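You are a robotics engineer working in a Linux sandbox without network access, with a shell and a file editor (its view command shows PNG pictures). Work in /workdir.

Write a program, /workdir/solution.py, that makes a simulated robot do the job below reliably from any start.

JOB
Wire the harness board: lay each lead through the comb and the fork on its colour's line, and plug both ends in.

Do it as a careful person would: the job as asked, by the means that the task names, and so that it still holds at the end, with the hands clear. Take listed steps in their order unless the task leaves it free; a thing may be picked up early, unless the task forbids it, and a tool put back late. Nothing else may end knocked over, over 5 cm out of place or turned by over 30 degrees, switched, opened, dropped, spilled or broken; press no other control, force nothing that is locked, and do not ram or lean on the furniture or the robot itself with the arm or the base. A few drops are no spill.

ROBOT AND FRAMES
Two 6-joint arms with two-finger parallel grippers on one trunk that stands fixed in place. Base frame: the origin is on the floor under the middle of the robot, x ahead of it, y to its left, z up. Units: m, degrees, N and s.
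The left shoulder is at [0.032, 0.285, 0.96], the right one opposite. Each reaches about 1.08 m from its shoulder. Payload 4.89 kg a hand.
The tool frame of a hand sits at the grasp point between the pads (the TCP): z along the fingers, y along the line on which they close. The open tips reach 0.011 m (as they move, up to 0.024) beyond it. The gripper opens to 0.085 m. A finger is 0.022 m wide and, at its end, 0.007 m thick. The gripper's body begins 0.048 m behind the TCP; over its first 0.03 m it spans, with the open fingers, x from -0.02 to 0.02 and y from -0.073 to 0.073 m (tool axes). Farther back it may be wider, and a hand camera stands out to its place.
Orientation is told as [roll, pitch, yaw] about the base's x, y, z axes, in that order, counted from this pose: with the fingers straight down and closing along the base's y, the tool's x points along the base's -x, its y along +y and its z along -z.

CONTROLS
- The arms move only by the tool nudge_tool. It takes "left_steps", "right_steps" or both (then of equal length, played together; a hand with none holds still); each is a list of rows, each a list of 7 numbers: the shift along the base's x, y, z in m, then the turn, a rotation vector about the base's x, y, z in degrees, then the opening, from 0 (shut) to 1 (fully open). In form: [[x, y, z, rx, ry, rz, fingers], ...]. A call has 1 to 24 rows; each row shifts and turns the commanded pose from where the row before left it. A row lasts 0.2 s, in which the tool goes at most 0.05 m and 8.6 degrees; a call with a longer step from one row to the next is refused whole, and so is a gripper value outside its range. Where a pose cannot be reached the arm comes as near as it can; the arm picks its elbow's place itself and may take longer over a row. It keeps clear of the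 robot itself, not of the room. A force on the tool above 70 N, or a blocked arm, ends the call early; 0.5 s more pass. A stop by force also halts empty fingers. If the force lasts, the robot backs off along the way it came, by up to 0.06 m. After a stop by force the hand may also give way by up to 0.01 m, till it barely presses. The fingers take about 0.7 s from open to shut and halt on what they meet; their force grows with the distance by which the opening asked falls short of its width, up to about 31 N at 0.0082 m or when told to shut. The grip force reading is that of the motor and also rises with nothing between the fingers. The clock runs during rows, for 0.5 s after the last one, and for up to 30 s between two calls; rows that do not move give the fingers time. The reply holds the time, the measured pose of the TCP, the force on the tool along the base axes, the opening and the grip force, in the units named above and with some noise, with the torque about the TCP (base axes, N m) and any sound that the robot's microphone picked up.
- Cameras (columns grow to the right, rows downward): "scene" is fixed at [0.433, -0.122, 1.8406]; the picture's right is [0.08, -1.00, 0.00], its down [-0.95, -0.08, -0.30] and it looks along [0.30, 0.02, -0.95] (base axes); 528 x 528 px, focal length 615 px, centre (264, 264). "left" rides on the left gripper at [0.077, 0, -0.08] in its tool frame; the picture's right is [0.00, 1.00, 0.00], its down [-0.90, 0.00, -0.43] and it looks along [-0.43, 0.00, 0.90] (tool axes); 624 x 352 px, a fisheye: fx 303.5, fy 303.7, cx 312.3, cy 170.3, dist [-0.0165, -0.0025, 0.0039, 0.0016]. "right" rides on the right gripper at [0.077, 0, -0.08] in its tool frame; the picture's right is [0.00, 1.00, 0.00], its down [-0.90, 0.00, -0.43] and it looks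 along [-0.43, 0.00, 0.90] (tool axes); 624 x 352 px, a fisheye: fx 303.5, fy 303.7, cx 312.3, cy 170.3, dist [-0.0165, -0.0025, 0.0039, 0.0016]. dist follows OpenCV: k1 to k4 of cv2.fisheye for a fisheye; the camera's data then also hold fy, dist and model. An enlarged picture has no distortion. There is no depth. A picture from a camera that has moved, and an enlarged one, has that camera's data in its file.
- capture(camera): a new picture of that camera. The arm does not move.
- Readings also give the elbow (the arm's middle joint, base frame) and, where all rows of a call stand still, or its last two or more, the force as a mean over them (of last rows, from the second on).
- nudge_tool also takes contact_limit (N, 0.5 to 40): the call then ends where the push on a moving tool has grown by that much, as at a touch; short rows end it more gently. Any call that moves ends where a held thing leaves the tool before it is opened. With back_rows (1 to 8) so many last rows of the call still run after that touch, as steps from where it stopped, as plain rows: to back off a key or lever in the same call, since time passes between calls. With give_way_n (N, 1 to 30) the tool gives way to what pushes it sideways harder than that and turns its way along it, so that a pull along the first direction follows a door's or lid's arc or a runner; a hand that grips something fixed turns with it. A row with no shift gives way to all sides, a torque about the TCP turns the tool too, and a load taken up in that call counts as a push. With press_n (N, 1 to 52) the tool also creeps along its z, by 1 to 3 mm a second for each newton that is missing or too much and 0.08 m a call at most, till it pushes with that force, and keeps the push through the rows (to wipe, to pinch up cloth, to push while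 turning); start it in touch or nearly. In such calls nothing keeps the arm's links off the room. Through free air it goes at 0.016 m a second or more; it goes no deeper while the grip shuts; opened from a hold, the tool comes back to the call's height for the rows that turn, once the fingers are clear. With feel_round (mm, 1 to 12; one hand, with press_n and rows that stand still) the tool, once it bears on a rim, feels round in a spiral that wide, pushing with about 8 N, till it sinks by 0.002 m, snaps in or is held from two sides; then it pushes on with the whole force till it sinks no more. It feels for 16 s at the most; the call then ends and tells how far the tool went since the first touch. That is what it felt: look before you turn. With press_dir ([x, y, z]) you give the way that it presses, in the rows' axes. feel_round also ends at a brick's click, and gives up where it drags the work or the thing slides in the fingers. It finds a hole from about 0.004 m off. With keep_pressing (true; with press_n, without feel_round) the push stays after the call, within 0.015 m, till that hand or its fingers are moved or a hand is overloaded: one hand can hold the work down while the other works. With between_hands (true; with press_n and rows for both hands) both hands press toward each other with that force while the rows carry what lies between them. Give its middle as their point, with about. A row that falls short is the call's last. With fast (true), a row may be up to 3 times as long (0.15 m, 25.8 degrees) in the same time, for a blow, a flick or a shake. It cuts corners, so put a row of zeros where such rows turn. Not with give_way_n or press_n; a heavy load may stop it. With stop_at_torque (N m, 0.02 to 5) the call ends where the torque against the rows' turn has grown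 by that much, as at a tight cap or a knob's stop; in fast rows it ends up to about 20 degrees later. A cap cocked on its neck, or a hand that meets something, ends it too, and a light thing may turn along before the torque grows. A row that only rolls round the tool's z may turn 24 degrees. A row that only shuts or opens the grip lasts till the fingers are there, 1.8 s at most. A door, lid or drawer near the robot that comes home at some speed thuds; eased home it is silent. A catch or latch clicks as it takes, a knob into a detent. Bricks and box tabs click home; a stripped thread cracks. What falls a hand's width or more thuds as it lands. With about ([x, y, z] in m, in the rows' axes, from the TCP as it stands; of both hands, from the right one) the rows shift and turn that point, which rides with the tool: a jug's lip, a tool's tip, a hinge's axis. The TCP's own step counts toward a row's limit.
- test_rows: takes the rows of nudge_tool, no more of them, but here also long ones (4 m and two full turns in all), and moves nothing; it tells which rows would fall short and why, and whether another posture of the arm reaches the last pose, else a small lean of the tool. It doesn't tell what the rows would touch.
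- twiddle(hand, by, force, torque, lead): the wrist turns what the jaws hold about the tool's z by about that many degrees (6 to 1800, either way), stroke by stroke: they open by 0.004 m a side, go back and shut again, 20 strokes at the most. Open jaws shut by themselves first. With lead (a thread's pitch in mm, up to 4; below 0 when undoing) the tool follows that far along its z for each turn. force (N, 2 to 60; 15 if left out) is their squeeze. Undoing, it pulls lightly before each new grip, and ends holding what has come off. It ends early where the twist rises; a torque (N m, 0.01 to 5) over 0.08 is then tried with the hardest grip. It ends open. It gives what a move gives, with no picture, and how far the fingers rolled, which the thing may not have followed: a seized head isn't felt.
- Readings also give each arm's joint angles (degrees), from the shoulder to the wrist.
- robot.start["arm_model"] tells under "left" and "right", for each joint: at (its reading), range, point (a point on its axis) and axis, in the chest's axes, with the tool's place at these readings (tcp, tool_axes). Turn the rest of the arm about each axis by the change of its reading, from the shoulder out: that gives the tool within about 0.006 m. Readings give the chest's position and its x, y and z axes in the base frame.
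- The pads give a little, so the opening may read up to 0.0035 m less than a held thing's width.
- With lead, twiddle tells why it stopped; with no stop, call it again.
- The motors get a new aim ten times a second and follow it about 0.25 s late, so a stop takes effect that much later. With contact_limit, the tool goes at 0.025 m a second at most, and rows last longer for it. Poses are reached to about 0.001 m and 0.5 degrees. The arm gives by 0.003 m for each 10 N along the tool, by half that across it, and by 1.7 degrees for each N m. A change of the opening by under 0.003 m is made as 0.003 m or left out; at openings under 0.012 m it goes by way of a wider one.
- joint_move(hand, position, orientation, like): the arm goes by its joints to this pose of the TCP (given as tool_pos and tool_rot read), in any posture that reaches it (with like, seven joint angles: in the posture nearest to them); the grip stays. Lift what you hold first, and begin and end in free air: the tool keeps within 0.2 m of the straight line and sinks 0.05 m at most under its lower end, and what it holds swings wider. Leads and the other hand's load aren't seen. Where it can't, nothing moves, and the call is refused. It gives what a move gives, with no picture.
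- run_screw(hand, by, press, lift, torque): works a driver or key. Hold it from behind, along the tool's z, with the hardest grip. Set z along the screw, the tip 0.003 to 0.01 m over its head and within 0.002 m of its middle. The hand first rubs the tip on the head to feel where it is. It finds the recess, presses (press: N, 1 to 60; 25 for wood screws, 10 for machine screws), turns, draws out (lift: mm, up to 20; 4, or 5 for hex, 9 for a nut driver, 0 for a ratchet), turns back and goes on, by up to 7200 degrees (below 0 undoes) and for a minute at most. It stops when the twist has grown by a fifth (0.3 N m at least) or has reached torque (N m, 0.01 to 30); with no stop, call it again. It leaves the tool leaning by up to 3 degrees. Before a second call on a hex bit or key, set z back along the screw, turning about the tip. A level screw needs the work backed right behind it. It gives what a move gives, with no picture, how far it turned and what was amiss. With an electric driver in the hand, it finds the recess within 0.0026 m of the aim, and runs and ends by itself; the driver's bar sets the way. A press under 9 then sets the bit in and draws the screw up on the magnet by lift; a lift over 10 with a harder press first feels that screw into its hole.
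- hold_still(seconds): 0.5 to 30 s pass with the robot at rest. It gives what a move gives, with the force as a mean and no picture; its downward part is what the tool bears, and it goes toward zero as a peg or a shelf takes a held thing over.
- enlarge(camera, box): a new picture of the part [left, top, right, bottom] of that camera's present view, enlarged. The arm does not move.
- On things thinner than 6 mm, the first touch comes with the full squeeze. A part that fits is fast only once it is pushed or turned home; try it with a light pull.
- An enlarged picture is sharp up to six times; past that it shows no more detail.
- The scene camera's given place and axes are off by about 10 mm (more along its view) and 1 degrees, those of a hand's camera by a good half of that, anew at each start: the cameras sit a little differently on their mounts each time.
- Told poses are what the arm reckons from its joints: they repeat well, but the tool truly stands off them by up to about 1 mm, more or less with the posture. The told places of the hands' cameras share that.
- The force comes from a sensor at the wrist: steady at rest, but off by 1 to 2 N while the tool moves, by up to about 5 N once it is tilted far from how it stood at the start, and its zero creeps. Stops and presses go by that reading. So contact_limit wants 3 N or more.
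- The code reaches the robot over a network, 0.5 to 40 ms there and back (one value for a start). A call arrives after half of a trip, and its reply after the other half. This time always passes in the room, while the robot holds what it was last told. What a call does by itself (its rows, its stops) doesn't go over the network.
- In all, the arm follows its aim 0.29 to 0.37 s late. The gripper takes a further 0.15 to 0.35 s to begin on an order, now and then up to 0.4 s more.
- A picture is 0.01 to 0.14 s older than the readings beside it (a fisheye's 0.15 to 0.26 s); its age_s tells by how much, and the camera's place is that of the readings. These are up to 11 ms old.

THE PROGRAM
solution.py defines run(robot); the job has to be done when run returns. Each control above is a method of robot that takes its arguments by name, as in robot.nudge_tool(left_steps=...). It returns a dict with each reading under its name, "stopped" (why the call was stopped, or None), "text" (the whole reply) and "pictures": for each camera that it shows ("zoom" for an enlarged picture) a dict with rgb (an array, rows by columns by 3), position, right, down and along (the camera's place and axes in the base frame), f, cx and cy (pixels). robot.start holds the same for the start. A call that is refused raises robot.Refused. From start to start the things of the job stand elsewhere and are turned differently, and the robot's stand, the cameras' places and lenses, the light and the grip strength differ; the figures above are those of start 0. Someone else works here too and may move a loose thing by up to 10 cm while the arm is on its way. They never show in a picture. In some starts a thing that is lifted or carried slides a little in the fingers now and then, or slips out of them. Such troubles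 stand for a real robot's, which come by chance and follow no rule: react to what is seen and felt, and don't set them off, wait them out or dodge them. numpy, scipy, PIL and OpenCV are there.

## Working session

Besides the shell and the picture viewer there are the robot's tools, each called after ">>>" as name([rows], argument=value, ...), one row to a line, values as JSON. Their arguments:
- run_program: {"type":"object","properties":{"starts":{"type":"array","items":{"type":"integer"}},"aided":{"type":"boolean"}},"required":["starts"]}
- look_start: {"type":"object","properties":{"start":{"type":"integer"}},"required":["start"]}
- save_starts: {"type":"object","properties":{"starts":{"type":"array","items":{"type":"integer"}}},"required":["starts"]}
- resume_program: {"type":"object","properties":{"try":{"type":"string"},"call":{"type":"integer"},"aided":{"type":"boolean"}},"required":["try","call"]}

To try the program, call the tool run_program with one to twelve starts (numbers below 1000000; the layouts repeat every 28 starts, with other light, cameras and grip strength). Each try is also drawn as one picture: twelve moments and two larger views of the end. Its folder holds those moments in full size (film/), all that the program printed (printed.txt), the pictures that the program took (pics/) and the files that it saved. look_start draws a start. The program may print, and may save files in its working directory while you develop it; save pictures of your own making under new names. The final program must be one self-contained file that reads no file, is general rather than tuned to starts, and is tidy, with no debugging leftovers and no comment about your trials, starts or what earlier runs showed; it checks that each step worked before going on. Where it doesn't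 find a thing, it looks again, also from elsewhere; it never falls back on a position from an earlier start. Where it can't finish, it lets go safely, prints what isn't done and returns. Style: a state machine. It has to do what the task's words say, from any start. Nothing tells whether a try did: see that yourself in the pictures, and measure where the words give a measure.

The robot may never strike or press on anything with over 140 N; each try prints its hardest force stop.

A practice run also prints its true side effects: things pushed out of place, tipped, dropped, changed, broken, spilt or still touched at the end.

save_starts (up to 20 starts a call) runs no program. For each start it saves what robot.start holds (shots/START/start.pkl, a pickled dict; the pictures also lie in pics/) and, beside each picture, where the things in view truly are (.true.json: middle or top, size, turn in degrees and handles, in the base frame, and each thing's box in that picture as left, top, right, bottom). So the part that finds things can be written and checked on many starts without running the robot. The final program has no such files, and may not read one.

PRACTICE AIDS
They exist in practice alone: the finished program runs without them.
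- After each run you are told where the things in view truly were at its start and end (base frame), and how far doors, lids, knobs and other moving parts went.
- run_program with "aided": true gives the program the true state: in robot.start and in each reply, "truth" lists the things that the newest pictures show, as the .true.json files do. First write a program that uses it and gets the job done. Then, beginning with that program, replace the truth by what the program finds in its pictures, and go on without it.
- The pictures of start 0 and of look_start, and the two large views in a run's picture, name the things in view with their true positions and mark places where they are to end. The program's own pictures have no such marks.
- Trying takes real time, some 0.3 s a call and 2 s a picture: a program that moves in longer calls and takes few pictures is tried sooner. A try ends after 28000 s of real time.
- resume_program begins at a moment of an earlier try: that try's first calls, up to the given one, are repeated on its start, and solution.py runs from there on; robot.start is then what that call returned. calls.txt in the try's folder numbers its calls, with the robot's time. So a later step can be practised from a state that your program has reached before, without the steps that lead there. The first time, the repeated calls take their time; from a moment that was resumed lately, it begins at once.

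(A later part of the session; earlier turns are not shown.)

>>> run_program(starts=[3,31,59,87,115,143,5,33,61,89,117,145])

```text
start 3: the program ran to its end; ended at 951 s after 648 calls; force stops 1, the hardest at 70 N; side effects: none; picture: runs/049_start3/film.png
truly, at the start (base frame, m): sensor lead middle [1.022, 0.003, 0.745]; lead plug middle [1.082, 0.236, 0.747], turned -10.0 degrees; lead plug middle [0.979, -0.231, 0.747], turned -176.0 degrees; sensor lead middle [1.013, -0.065, 0.743]; lead plug middle [1.008, 0.214, 0.747], turned -7.0 degrees; lead plug middle [1.016, -0.342, 0.747], turned 162.0 degrees; sensor lead middle [0.963, -0.082, 0.743]; lead plug middle [0.953, 0.2, 0.747], turned 2.0 degrees; lead plug middle [0.973, -0.364, 0.747], turned -178.0 degrees; sensor lead middle [0.719, -0.122, 0.743]; lead plug middle [0.724, 0.123, 0.747], turned -1.0 degrees; lead plug middle [0.713, -0.366, 0.747], turned 179.0 degrees
truly, at the end (base frame, m): sensor lead middle [0.882, -0.03, 0.76]; lead plug middle [0.888, 0.192, 0.772], turned -1.0 degrees; lead plug middle [0.896, -0.227, 0.772], turned 180.0 degrees; sensor lead middle [0.841, -0.07, 0.758]; lead plug middle [0.848, 0.192, 0.772], turned 0.0 degrees; lead plug middle [0.851, -0.302, 0.771], turned 180.0 degrees; sensor lead middle [0.814, -0.07, 0.758]; lead plug middle [0.808, 0.192, 0.771], turned 0.0 degrees; lead plug middle [0.805, -0.302, 0.771], turned 180.0 degrees; sensor lead middle [0.77, -0.031, 0.758]; lead plug middle [0.768, 0.192, 0.771], turned 1.0 degrees; lead plug middle [0.76, -0.227, 0.771], turned -180.0 degrees
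red: the fingers have missed a plug
All four leads are wired.

start 31: the program ran to its end; ended at 1382 s after 936 calls; force stops 0; side effects: hb blue lead b is still touched; picture: runs/049_start31/film.png
truly, at the start (base frame, m): sensor lead middle [1.022, 0.003, 0.745]; lead plug middle [1.082, 0.236, 0.747], turned -10.0 degrees; lead plug middle [0.979, -0.231, 0.747], turned -176.0 degrees; sensor lead middle [1.013, -0.065, 0.743]; lead plug middle [1.008, 0.214, 0.747], turned -7.0 degrees; lead plug middle [1.016, -0.342, 0.747], turned 162.0 degrees; sensor lead middle [0.963, -0.082, 0.743]; lead plug middle [0.953, 0.2, 0.747], turned 2.0 degrees; lead plug middle [0.973, -0.364, 0.747], turned -178.0 degrees; sensor lead middle [0.719, -0.122, 0.743]; lead plug middle [0.724, 0.123, 0.747], turned -1.0 degrees; lead plug middle [0.713, -0.366, 0.747], turned 179.0 degrees
truly, at the end (base frame, m): sensor lead middle [0.87, -0.019, 0.789]; lead plug middle [0.886, 0.19, 0.772], turned -7.0 degrees; lead plug middle [0.896, -0.227, 0.772], turned -179.0 degrees; sensor lead middle [0.838, -0.063, 0.875]; lead plug middle [0.848, 0.191, 0.773], turned -1.0 degrees; lead plug middle [0.812, -0.288, 1.04], turned 175.0 degrees; sensor lead middle [0.814, -0.071, 0.758]; lead plug middle [0.808, 0.192, 0.771], turned 0.0 degrees; lead plug middle [0.805, -0.302, 0.771], turned 180.0 degrees; sensor lead middle [0.77, -0.031, 0.758]; lead plug middle [0.768, 0.192, 0.771], turned 0.0 degrees; lead plug middle [0.76, -0.227, 0.771], turned -179.0 degrees; wiring chart middle [1.074, -0.105, 0.91], turned -44.0 degrees
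red: the cord has not come out of the chart's foot
red: the cord has not come out of the chart's foot
red: the cord has not come out of the chart's foot
red: the cord has not come out of the chart's foot
red: the cord does not drop into the comb
red: the cord does not drop into the comb
red: the cord does not drop into the comb
red: the cord has come out of a slot
red: the cord does not drop into the comb
blue: a plug has slipped out of the fingers
blue: the cord does not drop into the comb
blue: the cord does not drop into the comb
while freeing the right hand: stopped in row 14 (right hand): the force on the tool changed by as much as was asked; the commanded pose now lies on the row's line, as far along as the tool got
blue: the cord does not drop into the comb
blue: the cord does not drop into the fork
blue: stopped in row 4 (left hand): the held thing left the tool; the commanded pose is now the measured one
blue: the cord does not drop into the comb

start 59: the program ran to its end; ended at 631 s after 449 calls; force stops 0; side effects: none; picture: runs/049_start59/film.png
truly, at the start (base frame, m): sensor lead middle [1.022, 0.003, 0.745]; lead plug middle [1.082, 0.236, 0.747], turned -10.0 degrees; lead plug middle [0.979, -0.231, 0.747], turned -176.0 degrees; sensor lead middle [1.013, -0.065, 0.743]; lead plug middle [1.008, 0.214, 0.747], turned -7.0 degrees; lead plug middle [1.016, -0.342, 0.747], turned 162.0 degrees; sensor lead middle [0.963, -0.082, 0.743]; lead plug middle [0.953, 0.2, 0.747], turned 2.0 degrees; lead plug middle [0.973, -0.364, 0.747], turned -178.0 degrees; sensor lead middle [0.719, -0.122, 0.743]; lead plug middle [0.724, 0.123, 0.747], turned -1.0 degrees; lead plug middle [0.713, -0.366, 0.747], turned 179.0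 degrees
truly, at the end (base frame, m): sensor lead middle [0.881, -0.029, 0.76]; lead plug middle [0.888, 0.192, 0.772], turned -1.0 degrees; lead plug middle [0.896, -0.227, 0.771], turned 180.0 degrees; sensor lead middle [0.842, -0.07, 0.758]; lead plug middle [0.848, 0.192, 0.772], turned 1.0 degrees; lead plug middle [0.851, -0.302, 0.772], turned 180.0 degrees; sensor lead middle [0.814, -0.07, 0.758]; lead plug middle [0.808, 0.192, 0.771], turned 0.0 degrees; lead plug middle [0.805, -0.302, 0.772], turned 180.0 degrees; sensor lead middle [0.77, -0.031, 0.758]; lead plug middle [0.768, 0.192, 0.772], turned 0.0 degrees; lead plug middle [0.76, -0.227, 0.771], turned -180.0 degrees
All four leads are wired.
The wiring chart is not back in its place.

start 87: the program ran to its end; ended at 670 s after 596 calls; force stops 0; side effects: none; picture: runs/049_start87/film.png
truly, at the start (base frame, m): sensor lead middle [1.022, 0.003, 0.745]; lead plug middle [1.082, 0.236, 0.747], turned -10.0 degrees; lead plug middle [0.979, -0.231, 0.747], turned -176.0 degrees; sensor lead middle [1.013, -0.065, 0.743]; lead plug middle [1.008, 0.214, 0.747], turned -7.0 degrees; lead plug middle [1.016, -0.342, 0.747], turned 162.0 degrees; sensor lead middle [0.963, -0.082, 0.743]; lead plug middle [0.953, 0.2, 0.747], turned 2.0 degrees; lead plug middle [0.973, -0.364, 0.747], turned -178.0 degrees; sensor lead middle [0.719, -0.122, 0.743]; lead plug middle [0.724, 0.123, 0.747], turned -1.0 degrees; lead plug middle [0.713, -0.366, 0.747], turned 179.0 degrees
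truly, at the end (base frame, m): sensor lead middle [0.894, -0.052, 0.769]; lead plug middle [0.974, 0.088, 0.748], turned -8.0 degrees; lead plug middle [0.733, -0.134, 0.762], turned 136.0 degrees; sensor lead middle [0.842, -0.071, 0.759]; lead plug middle [0.848, 0.192, 0.772], turned 0.0 degrees; lead plug middle [0.851, -0.302, 0.771], turned -180.0 degrees; sensor lead middle [0.814, -0.07, 0.758]; lead plug middle [0.808, 0.192, 0.772], turned 0.0 degrees; lead plug middle [0.805, -0.302, 0.772], turned 180.0 degrees; sensor lead middle [0.77, -0.031, 0.758]; lead plug middle [0.768, 0.192, 0.772], turned 0.0 degrees; lead plug middle [0.76, -0.227, 0.772], turned -180.0 degrees
red: a plug lies where it cannot be taken
red: a cord lies where it cannot be taken
red: a plug lies where it cannot be taken
red: a cord lies where it cannot be taken
red: a plug does not stay where it is put
red: a cord lies where it cannot be taken
red: a plug lies where it cannot be taken
red: a cord lies where it cannot be taken
red: a plug lies where it cannot be taken
red: a cord lies where it cannot be taken
red: a plug does not stay where it is put
red: a cord lies where it cannot be taken
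red: a plug does not stay where it is put
red: a cord lies where it cannot be taken
red: a plug does not stay where it is put
red: a cord lies where it cannot be taken

start 115: the program crashed; ended at 696 s after 443 calls; force stops 0; side effects: hb red lead a is still touched; picture: runs/049_start115/film.png
truly, at the start (base frame, m): sensor lead middle [1.022, 0.003, 0.745]; lead plug middle [1.082, 0.236, 0.747], turned -10.0 degrees; lead plug middle [0.979, -0.231, 0.747], turned -176.0 degrees; sensor lead middle [1.013, -0.065, 0.743]; lead plug middle [1.008, 0.214, 0.747], turned -7.0 degrees; lead plug middle [1.016, -0.342, 0.747], turned 162.0 degrees; sensor lead middle [0.963, -0.082, 0.743]; lead plug middle [0.953, 0.2, 0.747], turned 2.0 degrees; lead plug middle [0.973, -0.364, 0.747], turned -178.0 degrees; sensor lead middle [0.719, -0.122, 0.743]; lead plug middle [0.724, 0.123, 0.747], turned -1.0 degrees; lead plug middle [0.713, -0.366, 0.747], turned 179.0 degrees
truly, at the end (base frame, m): sensor lead middle [0.955, 0.22, 0.745]; lead plug middle [0.946, 0.463, 0.752], turned 12.0 degrees; lead plug middle [0.943, -0.023, 0.75], turned 166.0 degrees; sensor lead middle [0.983, -0.13, 0.743]; lead plug middle [0.933, 0.145, 0.747], turned -2.0 degrees; lead plug middle [1.03, -0.407, 0.747], turned -174.0 degrees; sensor lead middle [0.814, -0.071, 0.758]; lead plug middle [0.808, 0.192, 0.772], turned 0.0 degrees; lead plug middle [0.805, -0.302, 0.772], turned 180.0 degrees; sensor lead middle [0.77, -0.031, 0.758]; lead plug middle [0.768, 0.192, 0.772], turned 0.0 degrees; lead plug middle [0.76, -0.227, 0.772], turned 180.0 degrees; wiring chart middle [1.106, -0.133, 0.875], turned -70.0 degrees; wire coil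 middle [1.22, 0.52, 0.753], turned -25.0 degrees
red: a plug lies where it cannot be taken
red: a cord lies where it cannot be taken
red: the cord has not come out of the chart's foot
red: the cord has not come out of the chart's foot
Traceback (most recent call last):
  File "solution.py", line 2161, in run
    MAIN(w) if MAIN else w.run()
                         ~~~~~^^
  File "solution.py", line 1354, in run
    state = state()
  File "solution.py", line 2129, in g
    return f(s,*a)
  File "solution.py", line 1867, in draw_out
    eased = self.rig.tool(hand).shifted(-SIDE[hand] * pull * CORD_GIVE * EY)
                                                      ^^^^
UnboundLocalError: cannot access local variable 'pull' where it is not associated with a value

start 143: the program ran to its end; ended at 531 s after 469 calls; force stops 0; side effects: none; picture: runs/049_start143/film.png
truly, at the start (base frame, m): sensor lead middle [1.022, 0.003, 0.745]; lead plug middle [1.082, 0.236, 0.747], turned -10.0 degrees; lead plug middle [0.979, -0.231, 0.747], turned -176.0 degrees; sensor lead middle [1.013, -0.065, 0.743]; lead plug middle [1.008, 0.214, 0.747], turned -7.0 degrees; lead plug middle [1.016, -0.342, 0.747], turned 162.0 degrees; sensor lead middle [0.963, -0.082, 0.743]; lead plug middle [0.953, 0.2, 0.747], turned 2.0 degrees; lead plug middle [0.973, -0.364, 0.747], turned -178.0 degrees; sensor lead middle [0.719, -0.122, 0.743]; lead plug middle [0.724, 0.123, 0.747], turned -1.0 degrees; lead plug middle [0.713, -0.366, 0.747], turned 179.0 degrees
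truly, at the end (base frame, m): sensor lead middle [0.89, -0.046, 0.753]; lead plug middle [0.981, 0.086, 0.747], turned -18.0 degrees; lead plug middle [0.747, -0.135, 0.759], turned 159.0 degrees; sensor lead middle [0.839, -0.069, 0.758]; lead plug middle [0.848, 0.192, 0.772], turned 0.0 degrees; lead plug middle [0.851, -0.302, 0.772], turned 180.0 degrees; sensor lead middle [0.814, -0.07, 0.758]; lead plug middle [0.808, 0.192, 0.772], turned 0.0 degrees; lead plug middle [0.805, -0.302, 0.771], turned 179.0 degrees; sensor lead middle [0.769, -0.031, 0.758]; lead plug middle [0.768, 0.192, 0.772], turned 0.0 degrees; lead plug middle [0.76, -0.227, 0.772], turned -180.0 degrees; wiring chart middle [1.107, -0.134, 0.873], turned -62.0 degrees
green: the fingers have missed a plug
red: a plug lies where it cannot be taken
red: a cord lies where it cannot be taken
red: a plug does not stay where it is put
red: a cord lies where it cannot be taken
red: a plug lies where it cannot be taken
red: a cord lies where it cannot be taken
red: a plug lies where it cannot be taken
red: a cord lies where it cannot be taken
red: a plug lies where it cannot be taken
red: a cord lies where it cannot be taken
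red: a plug lies where it cannot be taken
red: a cord lies where it cannot be taken
red: a plug lies where it cannot be taken
red: a cord lies where it cannot be taken
red: a plug lies where it cannot be taken

start 5: the program ran to its end; ended at 528 s after 370 calls; force stops 0; side effects: none; picture: runs/049_start5/film.png
truly, at the start (base frame, m): sensor lead middle [0.943, -0.073, 0.743]; lead plug middle [0.942, 0.171, 0.747], turned 0.0 degrees; lead plug middle [0.944, -0.318, 0.747], turned -180.0 degrees; sensor lead middle [1.002, -0.056, 0.745]; lead plug middle [0.98, 0.225, 0.747], turned 5.0 degrees; lead plug middle [1.028, -0.335, 0.748], turned 178.0 degrees; sensor lead middle [0.898, 0.051, 0.743]; lead plug middle [0.878, 0.333, 0.747], turned 4.0 degrees; lead plug middle [0.918, -0.23, 0.747], turned -176.0 degrees; sensor lead middle [0.652, 0.053, 0.743]; lead plug middle [0.653, 0.298, 0.747], turned 0.0 degrees; lead plug middle [0.651, -0.191, 0.747], turned 180.0 degrees
truly, at the end (base frame, m): sensor lead middle [0.834, -0.032, 0.758]; lead plug middle [0.838, 0.192, 0.772], turned 0.0 degrees; lead plug middle [0.846, -0.227, 0.772], turned 180.0 degrees; sensor lead middle [0.798, -0.073, 0.76]; lead plug middle [0.798, 0.192, 0.772], turned 0.0 degrees; lead plug middle [0.801, -0.302, 0.772], turned 180.0 degrees; sensor lead middle [0.772, -0.073, 0.758]; lead plug middle [0.758, 0.192, 0.772], turned 0.0 degrees; lead plug middle [0.755, -0.302, 0.772], turned 179.0 degrees; sensor lead middle [0.721, -0.031, 0.758]; lead plug middle [0.718, 0.192, 0.772], turned 0.0 degrees; lead plug middle [0.71, -0.227, 0.772], turned 180.0 degrees
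blue: the fingers have missed a plug
All four leads are wired.
The wiring chart is not back in its place.

start 33: the program ran to its end; ended at 1500 s after 836 calls; force stops 0; side effects: none; picture: runs/049_start33/film.png
truly, at the start (base frame, m): sensor lead middle [0.943, -0.073, 0.743]; lead plug middle [0.942, 0.171, 0.747], turned 0.0 degrees; lead plug middle [0.944, -0.318, 0.747], turned -180.0 degrees; sensor lead middle [1.002, -0.056, 0.745]; lead plug middle [0.98, 0.225, 0.747], turned 5.0 degrees; lead plug middle [1.028, -0.335, 0.748], turned 178.0 degrees; sensor lead middle [0.898, 0.051, 0.743]; lead plug middle [0.878, 0.333, 0.747], turned 4.0 degrees; lead plug middle [0.918, -0.23, 0.747], turned -176.0 degrees; sensor lead middle [0.652, 0.053, 0.743]; lead plug middle [0.653, 0.298, 0.747], turned 0.0 degrees; lead plug middle [0.651, -0.191, 0.747], turned 180.0 degrees
truly, at the end (base frame, m): sensor lead middle [0.83, -0.03, 0.758]; lead plug middle [0.838, 0.192, 0.772], turned -1.0 degrees; lead plug middle [0.846, -0.227, 0.772], turned 179.0 degrees; sensor lead middle [0.757, 0.041, 0.762]; lead plug middle [0.634, -0.177, 0.751], turned 29.0 degrees; lead plug middle [0.856, 0.28, 0.751], turned -60.0 degrees; sensor lead middle [0.77, -0.076, 0.758]; lead plug middle [0.758, 0.192, 0.772], turned -1.0 degrees; lead plug middle [0.755, -0.302, 0.772], turned 179.0 degrees; sensor lead middle [0.721, -0.031, 0.758]; lead plug middle [0.718, 0.192, 0.772], turned 1.0 degrees; lead plug middle [0.71, -0.227, 0.772], turned -180.0 degrees
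blue: the cord has not come out of the chart's foot
blue: a plug lies where it cannot be taken
blue: a plug lies where it cannot be taken
blue: a plug lies where it cannot be taken
blue: a plug lies where it cannot be taken
blue: a plug lies where it cannot be taken
blue: a plug does not stay where it is put
blue: a plug lies where it cannot be taken
blue: a plug does not stay where it is put
blue: a plug lies where it cannot be taken
blue: a plug lies where it cannot be taken
blue: a plug lies where it cannot be taken
blue: a plug lies where it cannot be taken

start 61: the program ran to its end; ended at 494 s after 349 calls; force stops 0; side effects: none; picture: runs/049_start61/film.png
truly, at the start (base frame, m): sensor lead middle [0.943, -0.073, 0.743]; lead plug middle [0.942, 0.171, 0.747], turned 0.0 degrees; lead plug middle [0.944, -0.318, 0.747], turned -180.0 degrees; sensor lead middle [1.002, -0.056, 0.745]; lead plug middle [0.98, 0.225, 0.747], turned 5.0 degrees; lead plug middle [1.028, -0.335, 0.748], turned 178.0 degrees; sensor lead middle [0.898, 0.051, 0.743]; lead plug middle [0.878, 0.333, 0.747], turned 4.0 degrees; lead plug middle [0.918, -0.23, 0.747], turned -176.0 degrees; sensor lead middle [0.652, 0.053, 0.743]; lead plug middle [0.653, 0.298, 0.747], turned 0.0 degrees; lead plug middle [0.651, -0.191, 0.747], turned 180.0 degrees
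truly, at the end (base frame, m): sensor lead middle [0.833, -0.031, 0.758]; lead plug middle [0.838, 0.192, 0.772], turned 0.0 degrees; lead plug middle [0.846, -0.227, 0.771], turned 180.0 degrees; sensor lead middle [0.797, -0.073, 0.76]; lead plug middle [0.798, 0.192, 0.772], turned 0.0 degrees; lead plug middle [0.801, -0.302, 0.771], turned 180.0 degrees; sensor lead middle [0.772, -0.074, 0.758]; lead plug middle [0.758, 0.192, 0.772], turned 0.0 degrees; lead plug middle [0.755, -0.302, 0.771], turned 180.0 degrees; sensor lead middle [0.721, -0.031, 0.758]; lead plug middle [0.718, 0.192, 0.772], turned 0.0 degrees; lead plug middle [0.71, -0.227, 0.772], turned 180.0 degrees
All four leads are wired.
The wiring chart is not back in its place.

start 89: the program ran to its end; ended at 504 s after 368 calls; force stops 0; side effects: none; picture: runs/049_start89/film.png
truly, at the start (base frame, m): sensor lead middle [0.943, -0.073, 0.743]; lead plug middle [0.942, 0.171, 0.747], turned 0.0 degrees; lead plug middle [0.944, -0.318, 0.747], turned -180.0 degrees; sensor lead middle [1.002, -0.056, 0.745]; lead plug middle [0.98, 0.225, 0.747], turned 5.0 degrees; lead plug middle [1.028, -0.335, 0.748], turned 178.0 degrees; sensor lead middle [0.898, 0.051, 0.743]; lead plug middle [0.878, 0.333, 0.747], turned 4.0 degrees; lead plug middle [0.918, -0.23, 0.747], turned -176.0 degrees; sensor lead middle [0.652, 0.053, 0.743]; lead plug middle [0.653, 0.298, 0.747], turned 0.0 degrees; lead plug middle [0.651, -0.191, 0.747], turned 180.0 degrees
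truly, at the end (base frame, m): sensor lead middle [0.834, -0.032, 0.758]; lead plug middle [0.838, 0.192, 0.772], turned -1.0 degrees; lead plug middle [0.846, -0.227, 0.771], turned 180.0 degrees; sensor lead middle [0.793, -0.075, 0.759]; lead plug middle [0.798, 0.192, 0.771], turned 0.0 degrees; lead plug middle [0.801, -0.302, 0.772], turned -179.0 degrees; sensor lead middle [0.772, -0.073, 0.757]; lead plug middle [0.758, 0.192, 0.771], turned 0.0 degrees; lead plug middle [0.755, -0.302, 0.771], turned 180.0 degrees; sensor lead middle [0.721, -0.031, 0.758]; lead plug middle [0.718, 0.192, 0.771], turned 1.0 degrees; lead plug middle [0.71, -0.227, 0.771], turned 180.0 degrees
blue: the fingers have missed a plug
blue: the cord has not come out of the chart's foot
All four leads are wired.
The wiring chart is not back in its place.

start 117: the program ran to its end; ended at 700 s after 474 calls; force stops 0; side effects: none; picture: runs/049_start117/film.png
truly, at the start (base frame, m): sensor lead middle [0.943, -0.073, 0.743]; lead plug middle [0.942, 0.172, 0.747], turned 0.0 degrees; lead plug middle [0.944, -0.317, 0.747], turned -180.0 degrees; sensor lead middle [1.002, -0.056, 0.745]; lead plug middle [0.98, 0.225, 0.747], turned 5.0 degrees; lead plug middle [1.028, -0.335, 0.748], turned 178.0 degrees; sensor lead middle [0.898, 0.052, 0.743]; lead plug middle [0.878, 0.333, 0.747], turned 4.0 degrees; lead plug middle [0.918, -0.23, 0.747], turned -176.0 degrees; sensor lead middle [0.652, 0.053, 0.743]; lead plug middle [0.653, 0.298, 0.747], turned 0.0 degrees; lead plug middle [0.651, -0.191, 0.747], turned 180.0 degrees
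truly, at the end (base frame, m): sensor lead middle [0.835, -0.032, 0.758]; lead plug middle [0.838, 0.192, 0.772], turned -1.0 degrees; lead plug middle [0.847, -0.226, 0.771], turned 176.0 degrees; sensor lead middle [0.796, -0.075, 0.763]; lead plug middle [0.798, 0.191, 0.773], turned -1.0 degrees; lead plug middle [0.801, -0.302, 0.772], turned 178.0 degrees; sensor lead middle [0.769, -0.078, 0.757]; lead plug middle [0.758, 0.192, 0.771], turned 0.0 degrees; lead plug middle [0.755, -0.302, 0.771], turned 179.0 degrees; sensor lead middle [0.721, -0.031, 0.758]; lead plug middle [0.718, 0.192, 0.772], turned 1.0 degrees; lead plug middle [0.71, -0.227, 0.771], turned 180.0 degrees
blue: the cord has not come out of the chart's foot
blue: the cord has not come out of the chart's foot
board: something is in the fingers' way
All four leads are wired.

start 145: the program ran to its end; ended at 922 s after 685 calls; force stops 0; side effects: none; picture: runs/049_start145/film.png
truly, at the start (base frame, m): sensor lead middle [0.943, -0.073, 0.743]; lead plug middle [0.942, 0.171, 0.747], turned 0.0 degrees; lead plug middle [0.944, -0.318, 0.747], turned -180.0 degrees; sensor lead middle [1.002, -0.056, 0.745]; lead plug middle [0.98, 0.225, 0.747], turned 5.0 degrees; lead plug middle [1.028, -0.335, 0.748], turned 178.0 degrees; sensor lead middle [0.898, 0.051, 0.743]; lead plug middle [0.878, 0.333, 0.747], turned 4.0 degrees; lead plug middle [0.918, -0.23, 0.747], turned -176.0 degrees; sensor lead middle [0.652, 0.053, 0.743]; lead plug middle [0.653, 0.298, 0.747], turned 0.0 degrees; lead plug middle [0.651, -0.191, 0.747], turned 180.0 degrees
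truly, at the end (base frame, m): sensor lead middle [0.833, -0.031, 0.758]; lead plug middle [0.838, 0.192, 0.772], turned -1.0 degrees; lead plug middle [0.846, -0.227, 0.772], turned 180.0 degrees; sensor lead middle [0.741, -0.197, 0.755]; lead plug middle [0.635, 0.029, 0.751], turned 162.0 degrees; lead plug middle [0.752, -0.452, 0.749], turned 143.0 degrees; sensor lead middle [0.772, -0.074, 0.758]; lead plug middle [0.758, 0.192, 0.772], turned 0.0 degrees; lead plug middle [0.755, -0.302, 0.772], turned 180.0 degrees; sensor lead middle [0.721, -0.031, 0.758]; lead plug middle [0.718, 0.192, 0.772], turned 0.0 degrees; lead plug middle [0.71, -0.227, 0.772], turned -179.0 degrees; parts bin middle [1.15, -0.62, 0.79], turned -88.0 degrees
blue: the cord has not come out of the chart's foot
blue: a plug lies where it cannot be taken
blue: a plug lies where it cannot be taken
blue: a plug does not stay where it is put
blue: there is no room to lay the lead out
blue: a plug lies where it cannot be taken
blue: there is no room to lay the lead out
blue: a plug lies where it cannot be taken
blue: there is no room to lay the lead out
blue: a plug lies where it cannot be taken
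blue: there is no room to lay the lead out
blue: a plug does not stay where it is put
blue: there is no room to lay the lead out
blue: a plug lies where it cannot be taken
blue: there is no room to lay the lead out
blue: a plug lies where it cannot be taken
```

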